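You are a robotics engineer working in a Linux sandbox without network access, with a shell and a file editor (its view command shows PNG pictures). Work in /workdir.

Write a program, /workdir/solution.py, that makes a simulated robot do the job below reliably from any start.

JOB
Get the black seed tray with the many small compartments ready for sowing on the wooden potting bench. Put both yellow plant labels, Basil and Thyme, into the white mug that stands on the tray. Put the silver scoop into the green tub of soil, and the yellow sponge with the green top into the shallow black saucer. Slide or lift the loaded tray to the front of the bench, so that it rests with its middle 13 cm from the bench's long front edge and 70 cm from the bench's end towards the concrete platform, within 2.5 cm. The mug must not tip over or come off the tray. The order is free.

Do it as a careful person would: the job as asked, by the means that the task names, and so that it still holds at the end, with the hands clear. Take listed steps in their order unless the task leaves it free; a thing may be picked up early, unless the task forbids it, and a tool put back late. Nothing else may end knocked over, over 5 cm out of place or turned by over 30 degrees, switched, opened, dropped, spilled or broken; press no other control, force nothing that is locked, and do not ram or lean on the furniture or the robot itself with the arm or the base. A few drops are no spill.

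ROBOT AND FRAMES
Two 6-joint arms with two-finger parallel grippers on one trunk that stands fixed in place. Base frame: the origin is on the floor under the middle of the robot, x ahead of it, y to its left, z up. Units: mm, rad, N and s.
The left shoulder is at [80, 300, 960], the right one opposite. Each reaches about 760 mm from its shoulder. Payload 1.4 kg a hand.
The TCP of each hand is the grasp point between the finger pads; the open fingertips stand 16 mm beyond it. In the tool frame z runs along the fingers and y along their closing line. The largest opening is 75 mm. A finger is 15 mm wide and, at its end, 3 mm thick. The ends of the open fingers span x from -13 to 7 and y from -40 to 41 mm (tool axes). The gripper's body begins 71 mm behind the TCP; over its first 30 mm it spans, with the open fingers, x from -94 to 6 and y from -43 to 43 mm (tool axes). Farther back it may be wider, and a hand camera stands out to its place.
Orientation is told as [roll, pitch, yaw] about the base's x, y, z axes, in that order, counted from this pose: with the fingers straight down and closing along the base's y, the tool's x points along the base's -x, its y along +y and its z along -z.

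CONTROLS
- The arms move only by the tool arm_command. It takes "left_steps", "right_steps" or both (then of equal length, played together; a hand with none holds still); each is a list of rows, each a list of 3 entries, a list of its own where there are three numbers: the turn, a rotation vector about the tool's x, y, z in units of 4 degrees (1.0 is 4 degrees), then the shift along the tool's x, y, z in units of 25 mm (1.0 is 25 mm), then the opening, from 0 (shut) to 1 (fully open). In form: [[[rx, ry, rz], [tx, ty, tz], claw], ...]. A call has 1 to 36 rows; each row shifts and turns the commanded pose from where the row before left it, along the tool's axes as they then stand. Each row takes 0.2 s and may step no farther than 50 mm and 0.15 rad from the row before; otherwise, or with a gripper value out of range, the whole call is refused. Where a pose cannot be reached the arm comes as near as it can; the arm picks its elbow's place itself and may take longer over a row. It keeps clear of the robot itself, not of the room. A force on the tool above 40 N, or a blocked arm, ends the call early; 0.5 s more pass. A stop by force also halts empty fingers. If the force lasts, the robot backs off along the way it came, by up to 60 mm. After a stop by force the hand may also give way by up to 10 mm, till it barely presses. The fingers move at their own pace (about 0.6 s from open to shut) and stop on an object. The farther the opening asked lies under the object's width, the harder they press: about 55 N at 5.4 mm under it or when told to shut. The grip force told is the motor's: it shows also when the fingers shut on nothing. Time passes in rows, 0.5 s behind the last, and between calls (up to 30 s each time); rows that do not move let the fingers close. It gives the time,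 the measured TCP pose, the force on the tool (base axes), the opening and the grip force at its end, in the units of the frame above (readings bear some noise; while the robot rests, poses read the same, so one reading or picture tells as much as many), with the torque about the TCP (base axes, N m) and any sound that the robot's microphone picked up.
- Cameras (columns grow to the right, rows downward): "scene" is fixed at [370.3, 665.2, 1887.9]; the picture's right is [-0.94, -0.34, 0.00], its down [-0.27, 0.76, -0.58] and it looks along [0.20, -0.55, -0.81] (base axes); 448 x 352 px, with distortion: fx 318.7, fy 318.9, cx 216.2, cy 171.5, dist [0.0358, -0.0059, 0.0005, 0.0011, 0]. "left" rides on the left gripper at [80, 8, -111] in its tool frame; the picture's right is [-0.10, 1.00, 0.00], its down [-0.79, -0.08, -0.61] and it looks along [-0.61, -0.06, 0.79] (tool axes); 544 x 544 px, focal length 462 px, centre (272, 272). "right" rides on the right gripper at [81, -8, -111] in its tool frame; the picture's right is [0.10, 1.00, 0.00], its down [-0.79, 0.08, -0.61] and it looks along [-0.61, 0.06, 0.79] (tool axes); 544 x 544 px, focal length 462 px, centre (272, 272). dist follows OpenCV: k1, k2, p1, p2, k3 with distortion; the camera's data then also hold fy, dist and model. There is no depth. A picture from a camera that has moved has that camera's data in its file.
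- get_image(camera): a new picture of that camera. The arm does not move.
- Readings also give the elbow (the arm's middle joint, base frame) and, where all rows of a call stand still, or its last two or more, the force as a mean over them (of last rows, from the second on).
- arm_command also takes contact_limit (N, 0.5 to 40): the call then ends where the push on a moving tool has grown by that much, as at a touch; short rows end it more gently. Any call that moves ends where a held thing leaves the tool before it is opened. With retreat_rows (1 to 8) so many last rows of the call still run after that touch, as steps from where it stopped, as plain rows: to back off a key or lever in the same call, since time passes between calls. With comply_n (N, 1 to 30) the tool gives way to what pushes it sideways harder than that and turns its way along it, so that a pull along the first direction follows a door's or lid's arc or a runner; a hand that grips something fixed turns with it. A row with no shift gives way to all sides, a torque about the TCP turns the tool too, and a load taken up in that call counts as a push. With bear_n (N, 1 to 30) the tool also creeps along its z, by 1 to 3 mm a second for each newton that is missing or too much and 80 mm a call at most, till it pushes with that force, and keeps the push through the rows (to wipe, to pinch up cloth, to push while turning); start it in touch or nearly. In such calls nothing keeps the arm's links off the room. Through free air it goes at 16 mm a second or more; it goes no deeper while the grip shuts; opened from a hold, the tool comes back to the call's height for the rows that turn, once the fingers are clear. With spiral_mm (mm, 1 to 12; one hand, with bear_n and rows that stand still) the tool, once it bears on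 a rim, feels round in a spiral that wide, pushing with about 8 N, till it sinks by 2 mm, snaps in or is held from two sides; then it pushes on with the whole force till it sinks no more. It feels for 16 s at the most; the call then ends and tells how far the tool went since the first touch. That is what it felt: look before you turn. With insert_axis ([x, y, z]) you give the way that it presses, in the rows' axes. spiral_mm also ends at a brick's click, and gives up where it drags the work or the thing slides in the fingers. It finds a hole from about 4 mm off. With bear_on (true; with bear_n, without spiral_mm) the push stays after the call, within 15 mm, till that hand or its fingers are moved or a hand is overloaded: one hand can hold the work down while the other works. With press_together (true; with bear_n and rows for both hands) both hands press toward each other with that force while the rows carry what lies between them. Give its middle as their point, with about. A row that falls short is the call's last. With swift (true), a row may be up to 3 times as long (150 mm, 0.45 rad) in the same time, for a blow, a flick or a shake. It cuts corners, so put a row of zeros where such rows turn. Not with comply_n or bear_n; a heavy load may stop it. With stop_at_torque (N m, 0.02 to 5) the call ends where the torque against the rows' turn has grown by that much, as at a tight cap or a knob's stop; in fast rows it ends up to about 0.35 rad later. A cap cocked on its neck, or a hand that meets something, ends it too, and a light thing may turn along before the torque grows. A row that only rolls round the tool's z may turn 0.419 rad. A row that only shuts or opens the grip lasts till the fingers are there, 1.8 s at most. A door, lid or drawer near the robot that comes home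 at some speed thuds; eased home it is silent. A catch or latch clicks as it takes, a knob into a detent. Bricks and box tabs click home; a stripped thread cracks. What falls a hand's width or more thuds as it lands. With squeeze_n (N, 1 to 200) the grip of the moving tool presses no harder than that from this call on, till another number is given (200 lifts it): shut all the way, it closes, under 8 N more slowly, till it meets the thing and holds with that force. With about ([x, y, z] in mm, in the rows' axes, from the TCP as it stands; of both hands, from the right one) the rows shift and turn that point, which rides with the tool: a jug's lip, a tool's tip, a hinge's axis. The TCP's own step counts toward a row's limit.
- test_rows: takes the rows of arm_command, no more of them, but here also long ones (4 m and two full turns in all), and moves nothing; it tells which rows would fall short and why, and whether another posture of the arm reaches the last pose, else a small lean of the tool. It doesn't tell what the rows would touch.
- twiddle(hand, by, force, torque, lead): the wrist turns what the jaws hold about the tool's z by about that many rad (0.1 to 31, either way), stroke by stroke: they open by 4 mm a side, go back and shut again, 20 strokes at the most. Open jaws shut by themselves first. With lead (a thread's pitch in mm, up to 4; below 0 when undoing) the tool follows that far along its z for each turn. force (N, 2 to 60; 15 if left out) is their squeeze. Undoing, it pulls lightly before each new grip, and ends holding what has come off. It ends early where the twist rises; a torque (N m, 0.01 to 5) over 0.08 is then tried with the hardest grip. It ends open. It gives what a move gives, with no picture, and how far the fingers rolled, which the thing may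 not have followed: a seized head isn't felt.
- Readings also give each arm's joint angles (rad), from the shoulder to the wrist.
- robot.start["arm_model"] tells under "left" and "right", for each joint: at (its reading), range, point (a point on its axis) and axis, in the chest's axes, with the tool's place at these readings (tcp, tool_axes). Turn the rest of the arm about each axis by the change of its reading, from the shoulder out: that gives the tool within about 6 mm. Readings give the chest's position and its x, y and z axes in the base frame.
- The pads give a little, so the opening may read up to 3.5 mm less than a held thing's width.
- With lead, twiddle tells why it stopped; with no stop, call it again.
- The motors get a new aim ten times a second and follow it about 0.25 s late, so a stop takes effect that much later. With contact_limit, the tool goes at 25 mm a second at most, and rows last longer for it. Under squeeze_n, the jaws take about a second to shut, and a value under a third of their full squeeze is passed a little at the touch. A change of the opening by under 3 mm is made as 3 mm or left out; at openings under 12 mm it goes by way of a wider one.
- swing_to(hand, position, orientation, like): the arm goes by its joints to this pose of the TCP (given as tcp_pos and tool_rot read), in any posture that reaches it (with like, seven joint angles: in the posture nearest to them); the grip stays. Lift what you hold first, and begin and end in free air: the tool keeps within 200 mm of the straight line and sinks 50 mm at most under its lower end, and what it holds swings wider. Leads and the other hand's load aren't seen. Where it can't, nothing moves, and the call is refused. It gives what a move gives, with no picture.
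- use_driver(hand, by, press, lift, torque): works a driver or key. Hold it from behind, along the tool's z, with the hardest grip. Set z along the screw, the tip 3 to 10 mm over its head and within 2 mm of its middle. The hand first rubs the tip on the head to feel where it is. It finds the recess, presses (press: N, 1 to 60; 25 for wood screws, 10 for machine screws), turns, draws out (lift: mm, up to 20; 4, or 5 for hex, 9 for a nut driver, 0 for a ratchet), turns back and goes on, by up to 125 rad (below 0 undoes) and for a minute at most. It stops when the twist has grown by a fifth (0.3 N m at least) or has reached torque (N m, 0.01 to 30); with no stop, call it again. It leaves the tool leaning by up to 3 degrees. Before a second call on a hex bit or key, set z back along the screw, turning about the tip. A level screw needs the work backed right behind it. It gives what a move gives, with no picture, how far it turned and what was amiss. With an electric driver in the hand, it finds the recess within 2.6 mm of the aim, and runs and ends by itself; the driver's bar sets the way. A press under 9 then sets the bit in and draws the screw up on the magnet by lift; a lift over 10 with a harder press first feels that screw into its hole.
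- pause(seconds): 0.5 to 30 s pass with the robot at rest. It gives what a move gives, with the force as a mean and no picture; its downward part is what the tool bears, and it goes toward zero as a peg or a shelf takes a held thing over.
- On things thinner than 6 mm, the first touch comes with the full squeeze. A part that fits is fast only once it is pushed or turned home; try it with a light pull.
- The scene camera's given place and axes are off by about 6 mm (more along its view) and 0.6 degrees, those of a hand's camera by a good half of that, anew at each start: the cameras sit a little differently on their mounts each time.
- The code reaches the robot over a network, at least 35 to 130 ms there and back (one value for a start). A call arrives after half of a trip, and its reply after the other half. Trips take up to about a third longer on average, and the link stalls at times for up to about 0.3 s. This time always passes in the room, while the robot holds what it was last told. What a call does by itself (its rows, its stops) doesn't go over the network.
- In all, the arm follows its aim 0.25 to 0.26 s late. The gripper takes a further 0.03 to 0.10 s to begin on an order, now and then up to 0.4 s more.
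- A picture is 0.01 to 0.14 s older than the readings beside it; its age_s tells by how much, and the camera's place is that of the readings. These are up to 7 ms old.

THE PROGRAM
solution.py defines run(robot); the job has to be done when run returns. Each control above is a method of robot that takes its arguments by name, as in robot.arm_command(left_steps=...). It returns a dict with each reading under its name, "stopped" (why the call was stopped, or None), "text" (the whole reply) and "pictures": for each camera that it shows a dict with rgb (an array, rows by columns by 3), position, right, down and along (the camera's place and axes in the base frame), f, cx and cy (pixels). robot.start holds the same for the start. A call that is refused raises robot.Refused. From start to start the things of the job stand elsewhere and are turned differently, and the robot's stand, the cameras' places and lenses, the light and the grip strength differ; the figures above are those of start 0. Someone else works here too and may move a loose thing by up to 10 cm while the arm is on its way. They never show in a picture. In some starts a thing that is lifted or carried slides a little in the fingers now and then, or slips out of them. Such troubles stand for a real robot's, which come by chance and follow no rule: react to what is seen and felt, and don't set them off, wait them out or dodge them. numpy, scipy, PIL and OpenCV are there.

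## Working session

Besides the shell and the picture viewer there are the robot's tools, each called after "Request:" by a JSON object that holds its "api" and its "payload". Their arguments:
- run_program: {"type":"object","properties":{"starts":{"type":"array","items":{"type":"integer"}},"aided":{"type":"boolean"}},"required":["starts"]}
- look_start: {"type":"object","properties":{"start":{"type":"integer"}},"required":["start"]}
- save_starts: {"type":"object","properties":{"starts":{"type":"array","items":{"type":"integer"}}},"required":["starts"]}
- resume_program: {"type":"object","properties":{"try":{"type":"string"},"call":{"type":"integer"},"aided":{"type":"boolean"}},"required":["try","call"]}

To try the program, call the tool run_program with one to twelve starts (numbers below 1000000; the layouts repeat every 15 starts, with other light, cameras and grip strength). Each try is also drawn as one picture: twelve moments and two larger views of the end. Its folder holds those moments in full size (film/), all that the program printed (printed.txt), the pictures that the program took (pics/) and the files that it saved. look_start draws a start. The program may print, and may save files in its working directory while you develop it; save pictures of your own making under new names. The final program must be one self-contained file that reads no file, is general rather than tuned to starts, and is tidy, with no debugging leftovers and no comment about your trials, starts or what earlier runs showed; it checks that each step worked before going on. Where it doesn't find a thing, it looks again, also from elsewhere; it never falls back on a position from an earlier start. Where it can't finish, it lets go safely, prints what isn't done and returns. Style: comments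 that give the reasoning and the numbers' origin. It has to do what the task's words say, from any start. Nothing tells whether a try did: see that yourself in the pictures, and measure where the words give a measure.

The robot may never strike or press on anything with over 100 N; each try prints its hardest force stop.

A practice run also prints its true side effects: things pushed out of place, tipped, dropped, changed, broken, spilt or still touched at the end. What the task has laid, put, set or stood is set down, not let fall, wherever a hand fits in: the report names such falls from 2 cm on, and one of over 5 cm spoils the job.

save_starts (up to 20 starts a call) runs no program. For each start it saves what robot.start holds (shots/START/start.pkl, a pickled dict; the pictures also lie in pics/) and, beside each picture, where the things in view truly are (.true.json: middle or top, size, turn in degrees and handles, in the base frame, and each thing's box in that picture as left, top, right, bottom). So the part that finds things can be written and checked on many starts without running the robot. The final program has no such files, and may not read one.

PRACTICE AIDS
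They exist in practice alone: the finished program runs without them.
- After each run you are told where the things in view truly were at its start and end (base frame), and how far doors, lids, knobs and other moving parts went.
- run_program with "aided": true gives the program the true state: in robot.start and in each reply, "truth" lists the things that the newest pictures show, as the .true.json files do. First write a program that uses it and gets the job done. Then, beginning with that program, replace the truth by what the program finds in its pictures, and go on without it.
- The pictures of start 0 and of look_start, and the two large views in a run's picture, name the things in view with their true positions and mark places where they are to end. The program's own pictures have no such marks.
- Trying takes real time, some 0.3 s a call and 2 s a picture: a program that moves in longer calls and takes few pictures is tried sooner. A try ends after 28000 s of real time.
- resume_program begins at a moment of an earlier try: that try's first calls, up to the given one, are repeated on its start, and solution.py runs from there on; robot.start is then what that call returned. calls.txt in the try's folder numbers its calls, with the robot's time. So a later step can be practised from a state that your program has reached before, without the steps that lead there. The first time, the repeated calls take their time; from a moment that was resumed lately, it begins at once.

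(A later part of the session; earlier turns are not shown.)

```bash
cd /workdir/dev; cat src/e_find.py src/f_plan.py
```

```text
# ---------------------------------------------------------------- finding things

def silhouette(view, things):
    """The pixels that things would cover in a picture."""
    mask = np.zeros(view.free.shape, np.uint8)
    for thing in things:
        for body in thing.bodies():
            hull = cv2.convexHull(np.round(view.project(body) * 16).astype(np.int32))
            if thing.colour == "rim":
                cv2.polylines(mask, [hull], True, 1, 3, shift=4)
            else:
                cv2.fillConvexPoly(mask, hull, 1, shift=4)
    return mask


def without(views, things):
    """Copies of pictures that leave out where the things stand."""
    copies = [copy.copy(view) for view in views]
    for view in copies:
        view.free = view.free * (1 - cv2.dilate(silhouette(view, things), disc(3)))
    return copies


def evidence(view, kind):
    """For each pixel, 1 if it speaks for this kind of thing, down to -1 if against it."""
    def like(colour):
        return view.likeness[colour].astype(np.float32) / 255

    if kind is Mug:
        image = like("rim")
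    elif kind in (Label, Stray):     # closed over the lettering; one that leans may be in the shade
        yellow = like("yellow") if kind is Label else like("sponge") - like("green")
        image = 2 * cv2.morphologyEx(yellow, cv2.MORPH_CLOSE, disc(2)) - 1
    elif kind in (Tray, Saucer):     # their glints, and what is in or over them, say little
        image = like("black") - like("wood") - 0.2 * (like("silver") + like("sponge"))
    elif kind in (Tub, Sponge):      # nor do the soil, or the sheen on the sponge's top
        image = like(kind.colour) - like("wood") - 0.2 * like("metal")
    elif kind is Scoop:              # much of it mirrors the wood
        image = 1.35 * np.minimum(1.5 * like("silver"), 1) - 0.35
    else:
        image = 2 * like(kind.colour) - 1
    return image * view.free


def seen_share(view, thing):
    """How much of a thing's outline lies in the free part of a picture."""
    return float(view.sample(view.free, np.vstack(thing.bodies())[None]).mean())


def best_views(views, thing, count=5):
    """The pictures that show the most of a thing from nearest; those located on the grain go first."""
    def worth(view):
        return seen_share(view, thing) / np.linalg.norm(view.c - thing.frame()[0]) * (0.2 + view.located)

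    best = sorted(views, key=worth, reverse=True)[:count]
    return [view for view in best if seen_share(view, thing) > 0.15]


def climb(score, start, steps, finest):
    """Maximises a score by steps along each coordinate, halving them down to a share finest."""
    best, value, scale = np.array(start, float), score(np.array(start, float)), 1.0
    while scale >= finest:
        before = value
        for k in np.nonzero(steps)[0]:
            for sign in (1, -1):
                trial = best.copy()
                trial[k] += sign * scale * steps[k]
                if (result := score(trial)) > value:
                    best, value = trial, result
                    break
        if value == before:
            scale /= 2
    return best, value


def covered(things, views, images):
    """The sum of the images within the things' silhouettes."""
    return sum(cv2.sumElems(cv2.copyTo(image, silhouette(view, things)))[0]
               for view, image in zip(views, images))


def fit(things, views, step=4.0, leaning=False):
    """Shifts and turns things of one kind till they cover the most evidence; gives that too.
    Leaning ones may also rise and tip."""
    kind = type(things[0])
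    steps = step * np.tile([1, 1, leaning, leaning, leaning, kind.period > 0], len(things))
    by, value = 0 * steps, 0.0

    def moved(by):
        return [thing.moved(*each) for thing, each in zip(things, by.reshape(-1, 2, 3))]

    def on_lines(by):
        points = moved(by)[0].to_world(kind.lines[1])[None]
        return sum(view.sample(image, points).sum() for view, image in zip(views, images))

    if kind is not Mug:
        images = [evidence(view, kind) for view in views]
        by, value = climb(lambda by: covered(moved(by), views, images), by, steps, 0.06)
    for sigma in (8, 4, 2) if kind.lines else ():
        images = [blur(view.likeness[kind.lines[0]], sigma) for view in views]
        by, value = climb(on_lines, by, steps * sigma / 8, 0.1)
    return moved(by), value


def agreement(things, views):
    """1 if the things' colour fills their silhouettes and ends there, about 0 for a chance place."""
    inner, outer = [], []
    for view in views:
        image, mask = evidence(view, type(things[0])), silhouette(view, things)
        inner.append(image[(mask & view.free) > 0])
        outer.append(image[(cv2.dilate(mask, disc(12)) - cv2.dilate(mask, disc(3))) & view.free > 0])
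    inner, outer = np.concatenate(inner + [[]]), np.concatenate(outer + [[]])
    if min(len(inner), len(outer)) < 150:        # too few pixels to tell
        return 0.0
    return float(inner.mean() - outer.mean()) / (1 if isinstance(things[0], Mug) else 2)


def overlaid(views, images, points):
    """The mean of images at points; each counts by how finely it shows a level there."""
    total, weight = 0.0, 0.3
    for view, image in zip(views, images):
        sharp = np.minimum(1e3 * (view.c[2] - BENCH_Z) / np.linalg.norm(points - view.c, axis=2) ** 2, 4) ** 2
        total += view.sample(image, points) * sharp
        weight += view.sample(view.free.astype(np.float32), points) * sharp
    return (total / weight).astype(np.float32)


def candidates(kind, views, centre, half, taken, count):
    """The places where a kind's ground plan best matches all pictures laid over each other,
    leaving out those that other things have taken."""
    sample = kind((0, 0, 0))
    points = np.vstack(sample.bodies())
    reach = np.linalg.norm(points[:, :2], axis=1).max() + 15
    step = 2.0 if kind in (Label, Mug) else 4.0
    grid = Grid(centre, np.add(half, reach), step)
    images = [blur(evidence(view, kind), 1.5) for view in views]
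    # A tall thing smears away from the cameras at its foot, and towards them at its top.
    levels = points[:, 2].mean() + np.array([-0.8, 0.8]) * points[:, 2].std()
    fused = np.minimum(*(overlaid(views, images, grid.points(z)) for z in levels))
    fused -= fused.min()
    level = grid.points(sample.z)
    patch = Grid((0, 0), step * (int(reach / step) + 0.5), step).points(sample.z) + [step / 2, step / 2, 0]
    found, vacant = [], (np.abs(level[..., :2] - centre[:2]) < half).all(2)
    for thing in taken:
        vacant &= thing.outside(level, flat=True) > 0
    for yaw in np.arange(0, kind.period or 1, 8):
        gap = kind((0, 0, yaw)).outside(patch, flat=True)
        if kind is Mug:
            gap = np.abs(np.linalg.norm(patch[..., :2], axis=2) - 43) - 3
        inside, ring = gap < 0, (gap > 2) & (gap < 14)
        match = vacant * cv2.filter2D(fused, -1, inside / inside.sum() - 0.5 * ring / ring.sum(),
                                      borderType=cv2.BORDER_CONSTANT)
        for row, column in np.argwhere((match == cv2.dilate(match, disc(4))) & (match > 0.6 * match.max())):
            found.append((match[row, column], kind((*grid.to_world((column, row)), yaw))))
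    chosen = []                  # the best ones that differ by more than fit() makes up for
    for _, thing in sorted(found, key=lambda item: -item[0]):
        if all(np.linalg.norm(thing.xy - other.xy) > 12
               or abs(wrap(thing.yaw - other.yaw, kind.period or 1)) > 20 for other in chosen):
            chosen.append(thing)
        if len(chosen) == count:
            break
    return chosen


def find(kind, views, centre, half, taken):
    """The best match of a kind within half of centre, and its agreement."""
    best = None, 0.0
    for guess in candidates(kind, views, centre, half, taken, 4):
        some = best_views(views, guess)
        things = fit([guess], some)[0]
        quality = agreement(things, some)
        if quality > best[1] and (np.abs(things[0].xy - centre[:2]) < np.add(half, 20)).all():
            best = things[0], quality
    if kind is Sponge and best[0]:       # one that has slipped may lean on the saucer's rim
        some = best_views(views, best[0])
        things = fit(best[:1], some, leaning=True)[0]
        if (quality := agreement(things, some)) > best[1] + 0.1:
            best = things[0], quality
    return best


def find_labels(views, centre, half, taken, count):
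    """One label, or two that may lie across each other, and their agreement."""
    guesses = candidates(Label, views, centre, half, taken, 3 if count == 1 else 30)
    if not guesses:
        return [], 0.0
    groups = []
    for first in guesses[:4]:
        some = best_views(views, first, 4)
        images = [evidence(view, Label) for view in some]
        masks = {id(guess): [silhouette(view, [guess]) for view in some] for guess in guesses}

        def added(other):
            return sum(image[theirs > mine].sum() for image, theirs, mine
                       in zip(images, masks[id(other)], masks[id(first)]))

        partners = sorted((other for other in guesses if other is not first), key=added, reverse=True)
        groups += [[first]] if count == 1 else [[first, other] for other in partners[:2]]
    some = list({id(view): view for group in groups[:1] for label in group
                 for view in best_views(views, label, 3)}.values())
    labels = max((fit(group, some, 2.0) for group in groups), key=lambda result: result[1], default=[[]])[0]
    return labels, min((agreement(labels, best_views(views, label, 3)) for label in labels), default=0.0)


def in_sight(points, eye, tray, mug):
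    """Which points the tray and the mug do not hide: up to the top of each, the ray from such a
    point crosses none of their walls."""
    def rising(top):
        share = np.clip((top - points[..., 2:]) / (eye[2] - points[..., 2:]), 0, 1)
        return np.linspace(points, points + share * (eye - points), 5)

    cells = tray.cell(rising(mug.z)[::4])
    within = np.linalg.norm(rising(mug.z + mug.hollow[3])[..., :2] - mug.xy, axis=-1) < 44
    return (cells[0] == cells[1]) & (within == within[0]).all(0)


def fit_stray(near, views, tray, mug):
    """The label, at any lean, that best explains the yellow at a point: its score, itself, and the
    agreement of its head and of its stem. Random poses are scattered ever more closely round the best."""
    images, random = [blur(evidence(view, Stray), 1) for view in views], np.random.default_rng(0)
    shape, spots = Stray((0, 0, 0), 0), random.uniform((-60, -40, 1), (60, 40, 1), (700, 3))
    spots = spots[shape.outside(spots) < 4]                  # on the label and just round it
    inner = shape.outside(spots) < 0

    def sums(points, normals):   # for each pose and spot: the evidence, and how squarely it was seen
        found = seen = 0
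        for view, image in zip(views, images):
            facing = np.abs(normals @ (view.c - near))[:, None] / np.linalg.norm(view.c - near)
            visible = view.sample(view.free, points) * in_sight(points, view.c, tray, mug)
            shown = visible * view.sample(image, points)     # even edge on, it has to lie over yellow
            found, seen = found + facing * shown + 0.2 * np.minimum(shown, 0), seen + facing * visible
        return found, seen

    def unlikely(points):        # it rests on something, and passes through nothing
        gaps = np.min([tray.outside(points), mug.outside(points), points[..., 2] - BENCH_Z], 0)
        side = mug.outside(points, flat=True) * (points[..., 2] < mug.z + mug.hollow[3] - 4)
        through = np.minimum((side < -5).sum(1), (side > 2).sum(1))
        return np.maximum(-1 - gaps, 0).sum(1) + 10 * through + 10 * np.maximum(gaps.min(1) - 3, 0)

    turns = Rotation.from_quat(random.normal(size=(2000, 4)))
    places = near - turns.apply(random.choice(spots[inner], len(turns)))
    for spread in np.geomspace(10, 0.5, 36):
        axes = turns.as_matrix()
        points = places[:, None] + spots @ axes.transpose(0, 2, 1)
        found, seen = sums(points, axes[:, :, 2])
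        astray = np.maximum(shape.outside(turns.apply(near - places, inverse=True)) - 8, 0)
        scores = (found[:, inner].sum(1) - (found + seen)[:, ~inner].sum(1) / 4
                  - unlikely(points[:, inner]) - 30 * astray)
        best = np.repeat(np.argsort(-scores)[:int(5 + 3 * spread)], 10)
        scatter = spread * random.normal(size=(len(best), 6)) * (np.arange(len(best)) % 10 / 9)[:, None]
        places = places[best] + scatter[:, :3]               # the first is the best one, unchanged
        turns = Rotation.from_rotvec(scatter[:, 3:] / 30) * turns[best]
    head, stem = (found[best[0], part].sum() / (seen[best[0], part].sum() + 5)
                  for part in (inner & (spots[:, 0] > 17), inner & (spots[:, 0] < 17)))
    return scores.max(), Stray.in_space((places[0], turns[0].as_matrix())), head, stem


def find_stray(views, tray, mug):
    """A stray label on or by the tray, or None. It is sought where the most pictures show yellow,
    leaving out the labels that prove to stand in the mug or to lie flat on the bench."""
    grid, tray = Grid(tray.xy, (190, 200), 4.0), Ribs(tray.pose)
    points = np.vstack([grid.points(z) for z in BENCH_Z + np.arange(8, 150, 6)])
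    visible = [in_sight(points, view.c, tray, mug) for view in views]
    matches, untried = [(-np.inf, None)], True
    for _ in range(5):
        votes = untried * sum(seen * view.sample(blur(evidence(view, Stray), 1.5), points)
                              for view, seen in zip(views, visible))
        if votes.max() < 1.5:
            break
        near = points[np.unravel_index(votes.argmax(), votes.shape)]
        untried &= np.linalg.norm(points - near, axis=-1) > 25
        some = best_views(views, Stray(at(near, 0), near[2]), 9)
        score, label, head, stem = fit_stray(near, some, tray, mug)
        middle = label.frame()[0]    # of one that stands in the mug, it lies 17 mm or more under the rim
        in_mug = mug.outside(middle, flat=True) < 0 and middle[2] < mug.z + mug.hollow[3] - 8
        usual = in_mug or middle[2] < BENCH_Z + 6
        note("stray", near, votes.max(), middle, label.axes[:, 0] * 100, label.axes[:, 2] * 100, score, head, stem, in_mug)
        if usual and head > Stray.enough:
            views = without(views, [label])
        elif not usual and min(stem, head + 0.3) > Stray.enough:     # a head in a cell is in the dark
            matches.append((score, label))
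    return max(matches, key=lambda match: match[0])[1]


def find_ear(views, mug):
    """The way the mug's handle points: where its arc shows white beside the mug."""
    views = without(views, [FullMug(mug.pose)])
    images = [evidence(view, Ear) for view in views]
    return max((Ear(at(mug.xy, yaw)) for yaw in range(0, 360, 5)),
               key=lambda ear: sum(view.sample(image, ear.to_world(Ear.arc)[None]).sum()
                                   for view, image in zip(views, images)))


def filled(vessel, kind, views):
    """The share of a vessel's mouth that shows a kind's colour, in the pictures that see it best.
    Only plain colour counts, as the sheen on a wall is faintly like silver."""
    mouth, rim = vessel.hollow[1::2]
    points = Grid(vessel.xy, mouth, 2.0).points(vessel.z + rim)
    points = points[np.linalg.norm(points[..., :2] - vessel.xy, axis=2) < mouth - 4][None]
    shares = []
    for view in best_views(views, vessel):
        if (seen := view.sample(view.free, points)).mean() > 0.3:
            shares.append((view.sample(view.likeness[kind.colour], points) > 200).sum() / seen.sum())
    note("filled", vessel.name, np.array(shares) * 100)
    return float(np.mean(shares)) if shares else 0.0


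def find_corner(views):
    """The bench's front corner at the robot's left, towards the concrete platform, as a flat pose
    whose yaw points to the back; and how sharp the fainter of its two edges is.

    Along an edge the light board meets the dark below it: at the board's top, or, where a camera
    looks at that side of it, at its underside."""
    grid = Grid((600, 100), (250, 750), 2.0)
    points, steps = grid.points(BENCH_Z), []
    for axis, inward in ((0, 1), (1, -1)):
        total, seen = 0, 1.0
        for view in views:
            level = points - BOARD * UP * (inward * (points[..., axis:axis + 1] - view.c[axis]) > 0)
            free = cv2.erode(view.sample(view.free, level) * view.resolves(level), disc(3))
            light = blur(np.log(view.sample(blur(view.rgb[..., 0], 0.8), level) + 12), 1)
            total = total + np.clip(inward * np.gradient(light, axis=1 - axis), -0.08, 0.08) * free
            seen = seen + free
        steps.append((total / seen).astype(np.float32))

    def line_scores(image, points):
        cells = grid.to_cell(points).astype(np.float32)
        return cv2.remap(image, cells[..., 0], cells[..., 1], cv2.INTER_LINEAR).sum(1)

    best = -np.inf, None         # of all pairs of square lines where the robot may have the bench
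    depths, widths = np.arange(370.0, 600), np.arange(430.0, 820)
    for yaw in np.arange(-12, 12.1, 0.25):
        back, left = heading(yaw), heading(yaw + 90)
        front = line_scores(steps[0], depths[:, None, None] * back + np.arange(-600, 600, 4)[:, None] * left)
        along = depths[front.argmax()] + np.arange(0, 300, 4)
        end = line_scores(steps[1], widths[:, None, None] * left + along[:, None] * back)
        if front.max() + end.max() > best[0]:
            corner = depths[front.argmax()] * back + widths[end.argmax()] * left
            best = front.max() + end.max(), at(corner, yaw), min(front.max() / 300, end.max() / 75)
    return best[1:]


def edge_shown(label, other, views):
    """How plainly a label's edge shows where it crosses the other: only the upper one's does."""
    points = Grid(label.xy, 60, 0.5).points(label.z + 3)
    gap = label.outside(points, flat=True)
    edge = points[(np.abs(gap) < 0.25) & (other.outside(points, flat=True) < -2)]
    if len(edge) < 10:
        return 0.0
    normal = np.stack([label.outside(edge + step, flat=True) - label.outside(edge - step, flat=True)
                       for step in np.eye(3) / 2], -1)
    across = edge[:, None] + normal[:, None] * np.arange(-2.5, 2.6, 0.5)[:, None]
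    contrasts = []
    for view in views:
        seen = view.sample(view.free, across).min(1) > 0
        if seen.mean() > 0.5:
            profile = view.sample(blur(view.rgb, 0.5).sum(2), across[seen])
            profile = cv2.blur(profile, (1, 7))
            contrasts.append(np.percentile(profile[:, :5].max(1) - profile[:, 3:].min(1), 35))
    return float(np.mean(contrasts)) if contrasts else 0.0


def fit_held(grip, view, tool):
    """The grip as a picture of the hand shows it. Between flat fingers a thing can only slide along
    them and turn about their closing line; a slide is believed if it explains the picture far better."""
    image = evidence(view, grip.kind)

    def slid(by):
        slide = np.array([by[0], 0, by[1]]), turn(1, np.radians(by[2]))
        return grip._replace(pose=compose(grip.pose, slide))

    def shown(by):
        return [grip.kind.in_space(slid(by).frame(tool))]

    def score(by):       # where the picture leaves a slide open, it is taken to be small
        return covered(shown(by), [view], [image]) - 40 * np.abs(by).sum()

    by = max((climb(score, (0, 0, angle), np.full(3, 4.0), 0.1) for angle in (0, -20, 20)),
             key=lambda result: result[1])[0]
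    before, after = (agreement(shown(each), [view]) for each in (np.zeros(3), by))
    note("hold", view.opening, by, before, after)
    return slid(by) if after > max(grip.kind.enough, before + 0.12) else grip


# ---------------------------------------------------------------- planning

# The functions of this part give (cost, option) pairs; a cost of 1 is about a degree off the best.

def label_grips(label, others, side):
    """A flat label can only be pinched by its edges, with the fingertips on the bench: across the
    stem, along the head beside the stem, or across the head. The last grip of the list serves when
    the head points at the robot, and takes the label into the mug head first."""
    azimuth = bearing(at(label.xy, 0) - SWIVEL[side])
    for yaw, place, opening, width, cost in ((0, (0, 0), 26, 11, 10), (90, (35, -19), 48, 35.5, 0),
                                             (-90, (35, 19), 48, 35.5, 0), (0, (39, 0), 75, 62, 15),
                                             (180, (-36, 0), 26, 11, 70)):
        # The wrist is softest in the arm's plane: fingers far apart in it may miss the 2 mm edge.
        cost += 0.8 * width * abs(np.sin(np.radians(label.yaw + yaw - azimuth)))
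        for tilt in range(-15, 46, 5):
            R = attitude(yaw, tilt)
            corners = np.array([[-8, 0, 15.5], [6, 0, 15.5]]) @ R.T      # of a fingertip
            touch = corners[corners[:, 2].argmin()] if abs(tilt) > 5 else corners.mean(0)
            grip = Grip(Label, (at(place, -corners[:, 2].min()) - at(touch, 0), R), opening, width)
            # The fingers' way over the bench should not cross the other label.
            p, R = grip.tool(label.frame())
            way = p + np.array([(x, sign * y / 2, 15) for x in (-8, 6) for sign in (1, -1)
                                for y in (width + 2, (width + opening) / 2, opening + 6)]) @ R.T
            crowded = any((other.outside(way, flat=True) < 1).any() for other in others)
            yield cost + abs(tilt) + 150 * crowded, grip


def label_places(grip, mug, side, second):
    """Where a label may be let go. It leans away from the robot, and settles that way; so the
    first goes in further back and the second in front of it. Its foot should come as near to the
    mug's floor (gap) as the fingers' room at the rim allows."""
    head_first = grip.pose[1][0, 0] > 0.5
    azimuth = bearing(at(mug.xy, 0) - SWIVEL[side])
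    for yaw, steep, gap in itertools.product(range(-45, 46, 15), range(60, 91, 5), (5, 15, 25, 35, 45)):
        R = turn(2, np.radians(azimuth + yaw)) @ turn(1, -np.radians(steep))
        run = (75 - gap) / np.tan(np.radians(steep))         # from its foot to the rim's height
        # The 62 mm head has less play in the mug than the stem, and has to stay nearer its middle.
        ahead = (-6 if second else 2) - 0.25 * run if head_first else (-13 if second else 2) - 0.5 * run
        foot = at(mug.xy, mug.z + Mug.hollow[2] + gap) + ahead * heading(azimuth + yaw)
        yield (abs(steep - 75) + abs(yaw) / 3 + 0.7 * gap,
               (foot + 52.5 * R[:, 0], R @ turn(2, np.pi * head_first)))


def stray_grips():
    """By the edges or the faces of its stem or head, from any side that the label itself leaves free,
    with the fingertips 7 mm past that place. It is light enough to turn into fingers that stand askew."""
    stem, head = [(u, 0) for u in range(-47, 10, 8)], [(35, v) for v in (-23, -15, 15, 23)]
    label = Stray((0, 0, 0), 0)
    for places, axis, opening, width in ((stem, 1, 24, 11), (head, 0, 48, 35.5), ([(35, 0)], 1, 75, 62),
                                         (stem + head, 2, 20, 2)):
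        for sign, angle, *askew in itertools.product((1, -1), range(0, 360, 12), (0, -15, 15), (0, -20, 20)):
            y, z = sign * np.eye(3)[axis], turn(axis, np.radians(angle))[:, axis - 1]
            R = np.c_[np.cross(y, z), y, z] @ turn(2, np.radians(askew[0])) @ turn(0, np.radians(askew[1]))
            balls = np.vstack([hand_balls(opening) - [0, 0, back, 0] for back in range(0, 30, 6)])
            for place in places:
                pose = at(place, 1) - 9 * R[:, 2], R
                if room(pose, balls, [label], bench=False) > 1:
                    yield np.abs(askew).sum(), Grip(Stray, pose, opening, width)


def stray_places(grip, spots, side):
    """Tool poses over spots on the bench, as low as hand and label allow. Best are those where the
    label's middle has the least way to sink when it is let go."""
    balls = np.vstack([grip.load(), hand_balls(grip.opening) + [0, 0, 0, 3], BODY + [0, 0, 0, 10]])
    for yaw, tilt, spin in itertools.product((0, -30, 30), range(0, 91, 10), range(-90, 91, 30)):
        R = attitude(yaw, tilt, spin)
        height, middle = (balls[:, 3] - balls[:, :3] @ R[2]).max(), grip.frame((np.zeros(3), R))[0]
        for cost, spot in spots:
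            facing = turn(2, np.radians(bearing(spot - SWIVEL[side])))
            yield (cost + 2 * (height + middle[2]) + abs(yaw) / 6,
                   (at(spot - facing @ middle, BENCH_Z + height), facing @ R))


def sponge_grips():
    """Across its width. Being soft and light, it gives way to fingers that stand a little askew;
    but their tips have to pass it evenly, with some 6 mm a side, or one of them tips it over."""
    for flip, tilt, roll, askew, back in itertools.product((0, 180), range(0, 56, 5), (0, -10, 10),
                                                           (0, -10, 10), (0, 12, 24)):
        R = turn(2, np.radians(flip + askew)) @ turn(0, np.radians(roll)) @ attitude(0, tilt)
        place = -back * heading(flip) + [0, -R[1] @ [-3, 0, 16], 21 + abs(roll) / 2]
        yield abs(tilt - 35) + 2 * abs(roll) + 3 * abs(askew) + back, Grip(Sponge, (place, R), 75, 60)


def sponge_places(grip, saucer, side):
    """Flat on the middle of the saucer's floor, best with the hand in the arm's plane."""
    square = bearing(at(saucer.xy, 0) - SWIVEL[side]) - bearing(-grip.pose[1][:, 0])
    for yaw in range(-60, 61, 10):
        yield abs(yaw), (at(saucer.xy, saucer.z + Saucer.hollow[2]), turn(2, np.radians(square + yaw)))


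def scoop_grips():
    """Across the handle, best near the blade. It is round, so the hand may lean to either side of it."""
    for flip, tilt, roll, u in itertools.product((0, 180), range(-20, 51, 10), range(-40, 41, 10),
                                                 (45, 60, 75)):
        R = turn(1, -SCOOP_RISE) @ turn(0, np.radians(roll)) @ attitude(flip, tilt)
        yield (abs(tilt - 15) / 3 + abs(roll) / 2 + (u - 45) / 2,
               Grip(Scoop, (np.array([u, 0, 15.5 + u * SCOOP_RISE]) - 3 * R[:, 2], R), 46, 18))


def scoop_places(tub):
    """The scoop is longer than the tub is wide: its tip stands on the soil, 60 mm from the middle,
    and its handle lies on the opposite rim, or comes to lie there."""
    for yaw, pitch, roll in itertools.product(range(0, 360, 15), (24, 28, 32), (0, -12, 12, -24, 24)):
        R = turn(2, np.radians(yaw)) @ turn(1, -np.radians(pitch)) @ turn(0, np.radians(roll))
        tip = at(tub.xy, tub.z + Tub.hollow[2]) - 60 * heading(yaw)
        yield 3 * (pitch - 24) + abs(roll), (tip + 109 * R[:, 0], R)


def tray_grips(tray, mug, way):
    """On a rib or the rim, with the fingertips 14 mm deep in the cells beside it. The tray follows
    best if the pull goes through the middle of its weight, most of which is the mug's."""
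    across = np.cross(UP, way) / np.linalg.norm(way)
    cells_u, cells_v = (Tray.ribs_u[1:] + Tray.ribs_u[:-1]) / 2, (Tray.ribs_v[1:] + Tray.ribs_v[:-1]) / 2
    ribs = [(u, v, yaw) for u in cells_u for v in Tray.ribs_v for yaw in (0, 180)]
    ribs += [(u, v, yaw) for u in Tray.ribs_u for v in cells_v for yaw in (90, -90)]
    for (u, v, yaw), tilt in itertools.product(ribs, range(0, 51, 5)):
        R = attitude(yaw, tilt)
        lever = (tray.to_world([u, v, 0]) - at((tray.xy + 2 * mug.xy) / 3, 0)) @ across
        yield (abs(lever) + abs(tilt - 25) / 2,
               Grip(Tray, (np.array([u, v, 38]) - 15 * R[:, 2] + tilt / 10 * heading(yaw), R), 32, 10))
```

```bash
cd /workdir/dev; sed -n 1,330p src/g_job.py
```

```text
# ---------------------------------------------------------------- the job

# Poses of the left hand (x, y, z, yaw, tilt, spin) whose pictures overlap and together cover the
# bench as far as the arm reaches; the right hand takes their mirror images. The spun ones look
# down more steeply, and the middle ones see the same grain as the other hand.
SWEEP = [(380, 510, 1075, 32, 22, 0), (430, 350, 1075, 8, 22, 0), (420, 180, 1075, -16, 22, 0),
         (400, 30, 1075, -25, 26, 0), (420, -80, 1070, -42, 44, 20), (430, -50, 1080, -43, 40, 100),
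         (490, 130, 1090, -22, 35, 100), (510, 330, 1090, 4, 35, 100), (470, 500, 1090, 26, 35, 90),
         (500, 400, 1090, 13, 35, -100), (500, 210, 1090, -12, 35, -100)]
# Later sweeps go higher, over what has been put in mug and tub, and look from a little elsewhere.
SWEEP_SHIFTS = [0, (-15, 0, 25, 0, 5, 0), (-20, 20, 25, 3, 5, 0), (-25, -15, 25, -3, 6, 0)]
PARKED = (330, 400, 1060, 20, 18, 0)     # before the bench, and out of the other arm's way
HOVER = 60                       # how far a hand stands back from its grip to look at the thing
TRAY_GOAL = (130, -700, 0)       # from the bench's corner, as the job gives it


def own_pose(hand, place, shift=0):
    """The true pose for one of the places above, which are given as the arm reads them."""
    sign = 1 if hand.side == "left" else -1
    x, y, z, yaw, tilt, spin = np.add(place, shift)
    return hand.to_true((np.array([x, sign * y, z], float), attitude(sign * yaw, tilt, sign * spin)))


class Job:
    """What is known of the bench, and the steps of the job."""

    def __init__(self, robot):
        self.hands = self.right, self.left = Hand(robot, "right"), Hand(robot, "left")
        self.things, self.corner = {}, None
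        self.under = []          # the second label, while things[Label] is the upper one
        self.in_mug = 0          # labels; one hides the other there, so they are counted going in
        self.picked = set()      # the kinds that a hand has held
        self.first_place = {}    # where each kind was first found
        self.shifts = itertools.chain(SWEEP_SHIFTS[:1], itertools.cycle(SWEEP_SHIFTS[1:]))

    def other(self, hand):
        return self.left if hand is self.right else self.right

    def obstacles(self, *but):
        """What a hand has to keep clear of, but for some kinds. The labels need no room; but to get
        at a stray one, the hand goes by the very shapes of the tray and the mug."""
        shapes = {Tray: Ribs} if Stray in but else {Mug: FullMug}
        shapes[Tub] = Tub if Scoop in self.things else FullTub
        found = [shapes.get(kind, kind)(thing.pose)
                 for kind, thing in self.things.items() if kind not in (Label, Stray, *but)]
        return found + ([] if self.corner is None else [Backdrop(self.corner)])

    def brim(self, vessel):
        """A vessel as a load has to clear it: a label that leans in the mug stands up to 20 mm out of it."""
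        return self.things[vessel].moved(20 * UP * (vessel is Mug and self.in_mug > 0))

    def go(self, hand, pose, near=None, step=32):
        """Travels clear of everything; near is a vessel that is given only the room it really takes."""
        other = self.other(hand)
        obstacles = self.obstacles(near) + ([self.brim(near)] if near else [])
        hand.travel(pose, obstacles + [Arm(other, other.pose())], step)

    def park(self, hand):
        if distance(hand.pose(), own_pose(hand, PARKED))[0] > 20:
            self.go(hand, own_pose(hand, PARKED))

    def rise(self, hand):
        """Straight up, out of whatever the hand is in and above the tub's rim."""
        pose, balls, obstacles = hand.pose(), hand.balls(), self.obstacles()
        for lift in range(0, 160, 10):
            raised = shifted(pose, lift * UP)
            if room(raised, balls, []) > 95 and room(raised, balls, obstacles) > 10:
                break
        if lift:
            hand.move(shifted(pose, lift * UP), step=12)

    def let_go(self, hand):
        """Opens no wider than there is room for, and draws the fingers out along themselves."""
        opening, hand.held = hand.held.opening, None
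        hand.grip(opening)
        hand.advance(shifted(backed_off(hand.pose(), 50), 25 * UP), step=10)
        hand.grip(75, rest=2)

    def clear(self, hand):
        """Puts back what a hand still holds, and parks it."""
        if hand.held and hand.still_holds():
            self.rise(hand)
            self.go(hand, backed_off(hand.taken_at, HOVER), step=22)
            hand.settle(shifted(hand.taken_at, 15 * UP))
            hand.advance(shifted(hand.taken_at, -5 * UP), step=4)
            self.let_go(hand)
        elif hand.claw == 0:             # it may be shut on the tray
            hand.grip(hand.opening + 20)
        self.rise(hand)
        self.park(hand)
        if hand.astray():
            hand.aim = hand.reading()
            self.park(hand)
        if hand.claw < 1:
            hand.grip(75)

    def clear_hands(self):
        """The higher hand goes first; if it is boxed in, it goes again after the other."""
        first, second = sorted(self.hands, key=lambda hand: -hand.pose()[0][2])
        with contextlib.suppress(Failed):
            self.clear(first)
        self.clear(second)
        self.clear(first)

    # ------------------------------------------------------------ looking

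    def survey_bench(self):
        """Finds everything afresh, and gives the pictures."""
        survey, shift = Survey(), next(self.shifts)
        self.things, self.under, self.corner = {}, [], None
        for hand in self.hands:
            hand.survey, hand.bias = survey, np.zeros(3)
        for hand in self.hands:
            for place in SWEEP:
                hand.travel(own_pose(hand, place, shift), [])
                hand.look()
            hand.travel(own_pose(hand, PARKED), [])
            survey.calibrate_mount(hand.side)
        survey.anchor()
        views = list(survey.views)
        corner, sharpness = find_corner(views)
        note("corner", corner, sharpness, sum(view.located for view in views))
        if sharpness < 0.015:            # a true edge gives twice that or more
            raise Failed("the bench's corner was not found")
        self.corner, survey.front = corner, corner[0] + 25
        self.locate_all(views)
        return views

    def locate_all(self, views):
        """Searches the bench's front, as far as the hands reach. What is in a vessel is left out."""
        centre, half = Thing(self.corner).to_world([190, -620, 0]), (185, 580)
        for kind in (Tray, Mug, Tub, Saucer, Brush):
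            self.locate(kind, views, centre, half)
        # In the black saucer the sponge stands out less than a heap of labels does on the wood.
        placed_already = self.shows_in(Saucer, Sponge, views)
        if not (placed_already and self.locate(Sponge, views, self.things[Saucer].xy, 60)):
            self.locate(Sponge, views, centre, half)
        if not self.shows_in(Tub, Scoop, views):
            self.locate(Scoop, views, centre, half)
        if Mug in self.things:
            self.in_mug = max(self.in_mug, 1) if self.shows_in(Mug, Label, views) else 0
        if Label in self.picked and Tray in self.things and Mug in self.things:
            self.locate_stray(views)
        self.locate(Label, views, centre, half)

    def locate_stray(self, views):
        views = without(views, [self.things[Sponge]] if Sponge in self.things else [])
        if stray := find_stray(views, self.things[Tray], self.things[Mug]):
            self.things[Stray], self.things[Ear] = stray, find_ear(views, self.things[Mug])
            self.in_mug = min(self.in_mug, 1)
            note("ear", self.things[Ear].pose)

    def missing(self):
        """How many labels are neither in the mug nor known to be astray."""
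        return 2 - self.in_mug - (Stray in self.things)

    def shows_in(self, vessel, kind, views):
        """What has never been picked up cannot be in a vessel, whatever glints there."""
        return (kind in self.picked and vessel in self.things
                and filled(self.things[vessel], kind, views) > vessel.some)

    def need(self, *kinds):
        for kind in kinds:
            if kind not in self.things:
                raise Failed(f"the {kind.name} was not found")

    def locate(self, kind, views, centre, half):
        """Finds a thing afresh, or forgets it; tells which."""
        self.things.pop(kind, None)
        taken = [self.things[other] for other in (Tray, Tub) if other in self.things and kind is not Mug]
        if kind is not Label:
            thing, quality = find(kind, views, centre, half, taken)
            note(kind.name, thing and thing.pose, quality)
            if quality > kind.enough:
                self.things[kind] = thing
                self.first_place.setdefault(kind, thing.xy)
            return kind in self.things
        self.under = []
        views = without(views, [self.things[other] for other in (Sponge, Tray, Tub, Stray) if other in self.things]
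                        + [thing for thing in self.obstacles() if isinstance(thing, FullMug)])
        for count in range(max(1, self.missing()), 0, -1):
            labels, quality = find_labels(views, centre, half, taken, count)
            note("labels", [label.pose for label in labels], quality)
            if quality > Label.enough:
                some = best_views(views, labels[0], 3)
                if count == 2 and edge_shown(*labels, some) < edge_shown(*labels[::-1], some):
                    labels.reverse()
                self.things[Label], *self.under = labels
                self.in_mug -= max(0, count - self.missing())
                return True
        return False

    def viewpoint(self, hand, point, arms, turned=None):
        """A pose, clear of the other arm, whose camera has a point in the free part of its picture,
        from near and steep above, and with the hand spun about as asked."""
        sight = MOUNT_AXES[hand.side] @ [0, -0.29, 0.957]            # the ray to row 130
        azimuth, options = bearing(point - SWIVEL[hand.side]), []
        for yaw, tilt, spin, away in itertools.product(range(-60, 61, 20), range(0, 85, 7),
                                                       range(-100, 101, 25), (380, 450, 520)):
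            R = attitude(azimuth + yaw, tilt, spin)
            p = point - R @ (away * sight + MOUNT_PLACE[hand.side])
            cost = np.degrees(np.arccos(-(R @ sight)[2])) + away / 10
            if p[0] > 280:               # clear of the trunk
                options.append((cost + (0 if turned is None else 0.15 * abs(spin - turned)), (p, R)))
        balls, obstacles = hand.balls(), self.obstacles()
        return cheapest(options, hand.strain, lambda pose: tight(room(pose, balls, obstacles), 30, 31),
                        lambda pose: tight(min(Arm(hand, pose).gap(arm) for arm in arms), 40, 80))[1]

    def watch(self, vessel, hand, *poses):
        """Posts the other hand's camera over a vessel, clear of a hand that will take these poses.
        The flat saucer shows to the hand that fills it."""
        eye = self.other(hand)
        if vessel is Saucer:
            return self.park(eye)
        arms = [Arm(hand, pose) for pose in (hand.pose(), *poses)]
        post = self.viewpoint(eye, self.things[vessel].to_world([0, 0, vessel.hollow[3]]), arms)
        if post is None:
            raise Failed(f"the {vessel.name} cannot be watched")
        self.go(eye, post)

    def look(self, hand):
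        other, hidden = self.other(hand), np.zeros((0, 4))
        if hand.held:
            hidden = placed(hand.held.load(), hand.pose())
        return hand.look(np.vstack([hidden, Arm(other, other.pose()).balls]))

    def search(self, hand, kind):
        """Looks for a thing from three sides, round its last place; it may have been moved by 100 mm."""
        old, other, views = self.things[kind], self.other(hand), []
        if kind is Stray:                # it takes more sides than that
            raise Failed("the fallen label could not be gripped")
        for shift, turned in (((-50, 0, 0), 0), ((20, 60, 0), -100), ((20, -60, 0), 100)):
            pose = self.viewpoint(hand, at(old.xy, old.z) + shift, [Arm(other, other.pose())], turned)
            if pose is not None:
                self.go(hand, pose)
                views.append(self.look(hand))
        for each in (Tray, Mug) if kind in (Tray, Mug) else (kind,):
            if not self.locate(each, views, self.things.get(each, old).xy, 140):
                raise Failed(f"the {each.name} is not where it was")

    def seen_again(self, hand, kind, within):
        """A thing as a new picture shows it, if that is within so many mm of where it was."""
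        old, view = self.things[kind], self.look(hand)
        if kind is Stray:                # it may hardly show; but it stays put if the watched mug does
            return old if self.seen_again(self.other(hand), Mug, 5) else None
        if kind is Scoop:
            view.hide(placed(Handle.blade, old.frame()))
            note("confirm handle", agreement([Handle(old.pose)], [view]))
            return old if agreement([Handle(old.pose)], [view]) > Handle.still else None
        before = [old] + (self.under if kind is Label else [])
        after = fit(before, [view], 2.0)[0]
        quality, shift = agreement(after, [view]), np.linalg.norm(after[0].xy - old.xy)
        note("confirm", kind.name, after[0].pose - old.pose, agreement(before, [view]), quality, view.located)
        if quality > kind.still and shift < within:
            return after[0]
        # Where only a short piece of its outline shows, the fit may wander without gaining anything.
        if shift < 3 * within and agreement(before, [view]) > max(kind.still, 0.85 * quality):
            return old
        return None

    # ------------------------------------------------------------ taking and putting

    def taking(self, hand, grip, thing):
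        """The surcharge on a grip for the reach and the room that it needs. A hand that has
        settled is within 2 mm of its pose."""
        pose, kind = grip.tool(thing.frame()), grip.kind
        if (cost := hand.strain(pose, backed_off(pose, HOVER))) < np.inf:
            cost += tight(room(pose, hand_balls(grip.opening), self.obstacles(kind), bench=False), 2, 12)
            cost += tight(room(pose, BODY, self.obstacles(kind) + [thing]), 4, 12)
        if cost < np.inf and kind is Stray:      # the fingers also need room to come in, and to shut
            for back, opening, least in ((0, grip.width, 0), (10, grip.opening, 2), (20, grip.opening, 3),
                                         (kind.clear, grip.opening, 6), (HOVER, 75, 10)):
                gap = room(backed_off(pose, back), hand_balls(opening), self.obstacles(kind))
                cost += tight(gap, least, least + 6)
        return cost

    def placing(self, hand, grip, vessel, frames):
        """The cost of the best of the given places in a vessel, and the tool's poses in and above it."""
        balls, load = hand_balls(grip.opening), grip.load()
        obstacles = self.obstacles(grip.kind, type(vessel)) + [vessel]
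        top = self.brim(type(vessel)).z + vessel.hollow[3] + 20

        def poses(frame):
            inside = grip.tool(frame)
            lowest = (inside[0][2] + load[:, :3] @ inside[1][2] - load[:, 3]).min()
            return inside, shifted(inside, (top - lowest) * UP)

        return cheapest([(cost, poses(frame)) for cost, frame in frames], lambda way: hand.strain(*way),
                        lambda way: tight(room(way[0], balls, obstacles), 2, 8),
                        lambda way: tight(room(shifted(way[0], 10 * UP), load, obstacles), 2, 8))

    def take(self, plan):
        """Shuts a hand on a thing; plan() gives the hand and the grip for where it now lies.
        The hand looks twice: as it hovers, to correct its aim, and before it shuts."""
        sure = False     # once a search finds it unmoved, that counts for more than a close look
        for _ in range(4):
            hand, grip = plan()
            kind = grip.kind
            note("plan", hand.side, kind.name, grip.pose[0], np.degrees(Rotation.from_matrix(grip.pose[1] @ FINGERS_DOWN).as_euler("yxz")))
            self.go(hand, backed_off(grip.tool(self.things[kind].frame()), HOVER))
            seen = self.seen_again(hand, kind, 12)
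            thing = self.things[kind] = seen or self.things[kind]
            if seen or sure:
                pose = grip.tool(thing.frame())
                over = backed_off(pose, kind.clear) if kind is Stray else shifted(pose, kind.clear * UP)
                hand.grip(grip.opening, rest=1)
                hand.move(over)
                hand.settle(over)
                hand.advance(shifted(pose, -kind.press * UP), step=4)
                state(hand, "touch")
                if kind.press:
                    hand.level()
                else:
                    hand.settle(pose, 3.0, 2)
                state(hand, "down")
                if sure or self.seen_again(hand, kind, 8):
                    hand.grip(0, rest=8, squeeze_n=kind.squeeze)
                    state(hand, "shut")
                    if abs(hand.opening - grip.width) < kind.give:
                        return hand, grip
                    hand.grip(grip.opening)
                hand.move(over, step=6)
                hand.move(backed_off(pose, HOVER))
            hand.grip(75, rest=2)
            self.park(self.other(hand))
            self.search(hand, kind)
            sure = np.linalg.norm(self.things[kind].xy - thing.xy) < 6
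        raise Failed(f"the {kind.name} could not be gripped")
```

```bash
cd /workdir/dev; sed -n 331,630p src/g_job.py
```

```text
    def drag(self, kind, grip_cost):
        """Draws a flat thing that no grip can take to a better place, under the shut fingertips."""
        thing, obstacles, balls = self.things[kind], self.obstacles(kind), hand_balls(0)
        hand = self.left if thing.xy[1] > 0 else self.right
        labels = [self.things[Label], *self.under] if kind is not Label and Label in self.things else []

        def needs(*poses):
            if (cost := hand.strain(*poses)) < np.inf:
                cost += tight(min(room(pose, balls, obstacles, bench=False) for pose in poses), 2, 10)
            return cost

        starts = []              # poses that press on the thing
        for top, yaw, tilt in itertools.product(kind.tops, range(-80, 81, 20), range(kind.drag_tilt, 9, -5)):
            touch = thing.to_world(top)
            R = attitude(bearing(touch - SWIVEL[hand.side]) + yaw, tilt)
            start = touch - R @ [6, 0, 15.5], R
            cost = abs(yaw) / 4 + tilt / 5 + np.linalg.norm(np.subtract(top, kind.tops[0])) / 4
            starts.append((cost + needs(start, backed_off(start, HOVER)), start))
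        starts = sorted(starts, key=lambda option: option[0])[:25]

        def press(way):          # the best of them that can go the whole way
            return cheapest(starts, lambda start: needs(*straight(start, shifted(start, way), 25)))

        def free(way):           # the thing must pass the others, and stay on the bench
            now = room(thing.frame(), kind.balls, obstacles + labels, bench=False)
            frames = straight(thing.frame(), shifted(thing.frame(), way), 15)
            depth = (placed(kind.balls, frames[-1])[:, :3] - at(self.corner, 0)) @ heading(self.corner[2])
            gap = min(room(frame, kind.balls, obstacles + labels, bench=False) for frame in frames)
            return tight(depth.min(), 15, 35) + tight(gap, min(now - 1, 5), 6)

        ways = [(length / 6, length * heading(yaw)) for length in kind.drags for yaw in range(0, 360, 20)]
        way = cheapest(ways, free, lambda way: press(way)[0],
                       lambda way: grip_cost(kind(thing.pose + way)))[1]
        if way is None:
            raise Failed(f"the {kind.name} is out of reach")
        start = press(way)[1]
        note("drag", kind.name, way, np.degrees(np.arccos(-start[1][2, 2])))
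        self.park(self.other(hand))
        self.go(hand, backed_off(start, HOVER))
        if self.seen_again(hand, kind, 8):
            hand.grip(0, squeeze_n=10)
            hand.move(shifted(start, 12 * UP))
            hand.settle(shifted(start, 12 * UP))
            hand.advance(shifted(start, -10 * UP), step=4)       # the soft arm makes some 5 N of that
            state(hand, "pressed")
            hand.advance(shifted(hand.pose(), way), step=6)
            state(hand, "dragged")
            hand.move(shifted(start, way + 40 * UP), step=8)
            hand.grip(75)
            self.things[kind] = kind(thing.pose + way)
        self.search(hand, kind)

    def check_hold(self, hand, by_sight=True):
        """Makes sure that the hand still holds its thing, and sees whether that has slid."""
        grip = hand.held
        if not hand.still_holds():
            raise Failed(f"the {grip.kind.name} slipped out")
        if by_sight and grip.kind is not Scoop:      # its blade fills the picture and has no outline there
            view = hand.look()
            hand.held = fit_held(grip, view, hand.survey.tool_of(view))

    def put(self, kind, vessel, grips, places):
        """Takes a thing with the hand that suits, and lets it go in a vessel.
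        grips(thing, side) and places(grip, side) give the ways to do each."""
        self.need(kind, vessel)
        known = {}

        def placing(hand, grip):
            key = hand.side, grip.pose[0].tobytes(), grip.pose[1].tobytes()
            if key not in known:
                known[key] = self.placing(hand, grip, self.things[vessel], places(grip, hand.side))
            return known[key]

        def best_grip(thing):
            options = [(cost, (hand, grip)) for hand in self.hands for cost, grip in grips(thing, hand.side)]
            return cheapest(options, lambda option: self.taking(*option, thing),
                            lambda option: placing(*option)[0])

        def plan():
            for dragged in itertools.count():
                if option := best_grip(self.things[kind])[1]:
                    break
                if dragged == 3 or kind is Scoop:
                    raise Failed(f"no grip takes the {kind.name} into the {vessel.name}")
                self.drag(kind, lambda thing: best_grip(thing)[0])
            hand, pose = option[0], option[1].tool(self.things[kind].frame())
            self.watch(vessel, hand, pose, backed_off(pose, HOVER), *placing(*option)[1])
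            return option

        def way_in():            # for the thing as it now sits in the fingers, else as it was taken
            if poses := placing(hand, hand.held)[1] or placing(hand, grip)[1]:
                return poses
            raise Failed(f"the {vessel.name} is out of reach")

        def carry():
            self.go(hand, way_in()[1], vessel, step=22)
            self.check_hold(hand)

        hand, grip = self.take(plan)
        eye = hand if vessel is Saucer else self.other(hand)
        hand.held, hand.taken_at = grip, grip.tool(self.things.pop(kind).frame())
        self.picked.add(kind)
        hand.move(shifted(hand.taken_at, 45 * UP), step=6)
        self.check_hold(hand)
        carry()
        if not self.seen_again(eye, vessel, 10):
            self.search(self.other(hand), vessel)
            known.clear()
            self.watch(vessel, hand, *way_in())
            carry()
        inside, above = way_in()
        self.in_mug += kind is Label     # even if it slips now, unless a survey finds it elsewhere
        hand.settle(above)
        state(hand, "above")
        check(self, "above", hand, vessel)
        hand.advance(shifted(inside, 15 * UP), step=8)
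        hand.settle(shifted(inside, 15 * UP))
        hand.advance(shifted(inside, -kind.seat * UP), step=4)
        self.check_hold(hand, by_sight=False)
        state(hand, "inside")
        self.let_go(hand)
        shown = self.shows_in(vessel, kind, [self.look(eye)])
        check(self, "released", hand, vessel)
        if not shown:
            raise Failed(f"the {kind.name} does not show in the {vessel.name}")

    # ------------------------------------------------------------ the steps

    def put_sponge(self):
        """A saucer that someone has pushed under the brush's handle is first drawn back."""
        def crowding(saucer):    # the sponge reaches 54 mm from its middle
            gaps = [thing.outside(saucer.frame()[0], flat=True) for thing in self.obstacles(Saucer, Sponge)]
            return 3 * max(0, 56 - min(gaps))

        def misplaced(saucer):   # the job allows 50 mm, and a drag falls some 8 mm short
            return 3 * max(0, np.linalg.norm(saucer.xy - self.first_place[Saucer]) - 35)

        self.need(Saucer)
        if crowding(self.things[Saucer]):
            self.drag(Saucer, lambda saucer: crowding(saucer) + misplaced(saucer))
        self.put(Sponge, Saucer, lambda *_: sponge_grips(),
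                 lambda grip, side: sponge_places(grip, self.things[Saucer], side))

    def plan_stray(self):
        stray = self.things[Stray]
        options = [(cost, (hand, grip)) for cost, grip in stray_grips() for hand in self.hands]
        option = cheapest(options, lambda option: self.taking(*option, stray))[1]
        if option is None:
            raise Failed("no grip takes the fallen label")
        pose = option[1].tool(stray.frame())
        self.watch(Mug, option[0], pose, backed_off(pose, HOVER))
        return option

    def laying(self, hand):
        """Where to lay the label that a hand holds: on free bench, and easy to reach again."""
        obstacles, balls = self.obstacles(), hand.balls()
        around = obstacles + [self.things[Label], *self.under] if Label in self.things else obstacles
        spots = []
        for place in itertools.product((90, 130, 170), range(-1100, -100, 40), [0]):
            spot = Thing(self.corner).to_world(place)
            reach = np.linalg.norm((spot - SWIVEL[hand.side])[:2])
            gap = min(thing.outside(spot, flat=True) for thing in around)
            spots.append((tight(gap, 55, 110) + abs(reach - 480) / 10 + abs(spot[1]) / 30, spot))
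        spots = sorted(spots, key=lambda spot: spot[0])[:12]
        pose = cheapest(stray_places(hand.held, spots, hand.side),
                        lambda pose: hand.strain(pose, shifted(pose, HOVER * UP), backed_off(pose, HOVER)),
                        lambda pose: tight(room(pose, balls, obstacles, bench=False), 12, 30))[1]
        if pose is None:
            raise Failed("there is no room to lay the fallen label down")
        return pose

    def lay_stray(self):
        """Few grips on a stray label would also lead into the mug; so it is laid on the bench first.
        It is lifted higher than a cell is deep, and aslant if it has slid under the mug or its handle."""
        def roomy(way):
            return sum(min(5, room(shifted(hand.taken_at, share * way), hand.balls(), self.obstacles(Stray)))
                       for share in np.linspace(0, 1, 14))

        hand, grip = self.take(self.plan_stray)
        hand.held, hand.taken_at = grip, grip.tool(self.things.pop(Stray).frame())
        ways = [65 * UP] + [65 * UP + 30 * heading(yaw) for yaw in range(0, 360, 45)]
        hand.move(shifted(hand.taken_at, max(ways, key=roomy)), step=6)
        self.check_hold(hand)
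        self.park(self.other(hand))
        down = self.laying(hand)
        note("laying", down[0], hand.held.frame(down)[0], hand.held.frame(down)[1][:, 2] * 100)
        self.go(hand, shifted(down, HOVER * UP), step=22)
        hand.move(shifted(down, 25 * UP), step=8)
        hand.settle(shifted(down, 25 * UP))
        hand.advance(down, step=4)
        state(hand, "laid")
        self.let_go(hand)
        raise Failed("the fallen label is back on the bench")

    def put_labels(self):
        while self.missing() > 0:
            self.put(Label, Mug, lambda label, side: label_grips(label, self.under, side),
                     lambda grip, side: label_places(grip, self.things[Mug], side, self.in_mug))
            if self.under:
                self.things[Label] = self.under.pop()

    def put_scoop(self):
        self.put(Scoop, Tub, lambda *_: scoop_grips(), lambda *_: scoop_places(self.things[Tub]))

    def tray_way(self):
        return at(Thing(self.corner).to_world(TRAY_GOAL)[:2] - self.things[Tray].xy, 0)

    def plan_slide(self):
        tray, way = self.things[Tray], self.tray_way()

        def arriving(option):
            hand, grip = option
            end = shifted(grip.tool(tray.frame()), way)
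            return (hand.strain(end, backed_off(end, HOVER))
                    + tight(room(end, hand_balls(grip.opening), self.obstacles(Tray, Mug)), 5, 15))

        options = [(cost, (hand, grip)) for cost, grip in tray_grips(tray, self.things[Mug], way)
                   for hand in self.hands]
        option = cheapest(options, lambda option: self.taking(*option, tray), arriving)[1]
        if option is None:
            raise Failed("the tray is out of reach")
        self.park(self.other(option[0]))
        return option

    def slide_tray(self):
        """Slid, the tray stays level under the mug; lifted by one rib, it would tip."""
        self.need(Tray, Mug)
        hand, grip = self.take(self.plan_slide)
        way = self.tray_way()
        end = shifted(grip.tool(self.things[Tray].frame()), way)
        for _ in range(3):               # the tool trails by the tray's friction
            missing = at(end[0] - hand.pose()[0], 0)
            if np.linalg.norm(missing) > 3:
                hand.advance(shifted(hand.pose(), missing), step=7)
        state(hand, "slid")
        hand.relax()
        state(hand, "relaxed")
        for kind in (Tray, Mug):
            self.things[kind] = kind(self.things[kind].pose + way)
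        hand.grip(grip.opening)
        hand.move(shifted(end, 25 * UP), step=6)
        hand.move(backed_off(end, HOVER))
        hand.grip(75, rest=2)
        self.search(hand, Tray)
        note("tray way", self.tray_way())
        if not self.tray_in_place():
            raise Failed("the tray did not arrive")

    # ------------------------------------------------------------ checking

    def near(self, a, b, within):
        things = self.things
        return a in things and b in things and np.linalg.norm(things[a].xy - things[b].xy) < within

    def tray_in_place(self):
        """Half of the 25 mm that the job allows is kept for the errors of the survey."""
        return self.near(Tray, Mug, 120) and np.linalg.norm(self.tray_way()) < 12

    def undone(self, views):
        """The steps that a survey shows still to be done, each with what is amiss.
        A sponge whose middle is within 45 mm of the saucer's has most of itself on the floor of that."""
        checks = [(self.put_sponge, self.near(Sponge, Saucer, 45), "the sponge is not in the saucer"),
                  (self.lay_stray, Stray not in self.things, "a label has fallen and is not in the mug"),
                  (self.put_labels, self.missing() == 0, "the labels are not both known to be in the mug"),
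                  (self.put_scoop, self.shows_in(Tub, Scoop, views), "the scoop is not in the tub"),
                  (self.slide_tray, self.tray_in_place(), "the tray with the mug is not in its place")]
        return {step: amiss for step, done, amiss in checks if not done}


def run(robot):
    """Looks the bench over and does what is undone; again after any trouble, and to check the end."""
    job, tries = Job(robot), collections.Counter()
    undone = {None: "the bench could not be looked over"}
    for _ in range(12):
        try:
            job.clear_hands()
            undone = job.undone(job.survey_bench())
            steps = [step for step in undone if tries[step] < 4]
            if not steps:
                break
            # A step that failed waits for the others, which may clear its way; the tray comes last.
            for step in sorted(steps, key=lambda step: (step == job.slide_tray, tries[step])):
                tries[step] += 1
                step()
                del undone[step]
                job.clear_hands()
        except TROUBLE as reason:
            print(f"Looking again, as {reason}.")
    try:
        job.clear_hands()
    except TROUBLE as reason:
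        print(f"The hands are not clear, as {reason}.")
    print(f"Not done: {'; '.join(undone.values())}." if undone else "The job is done.")
```

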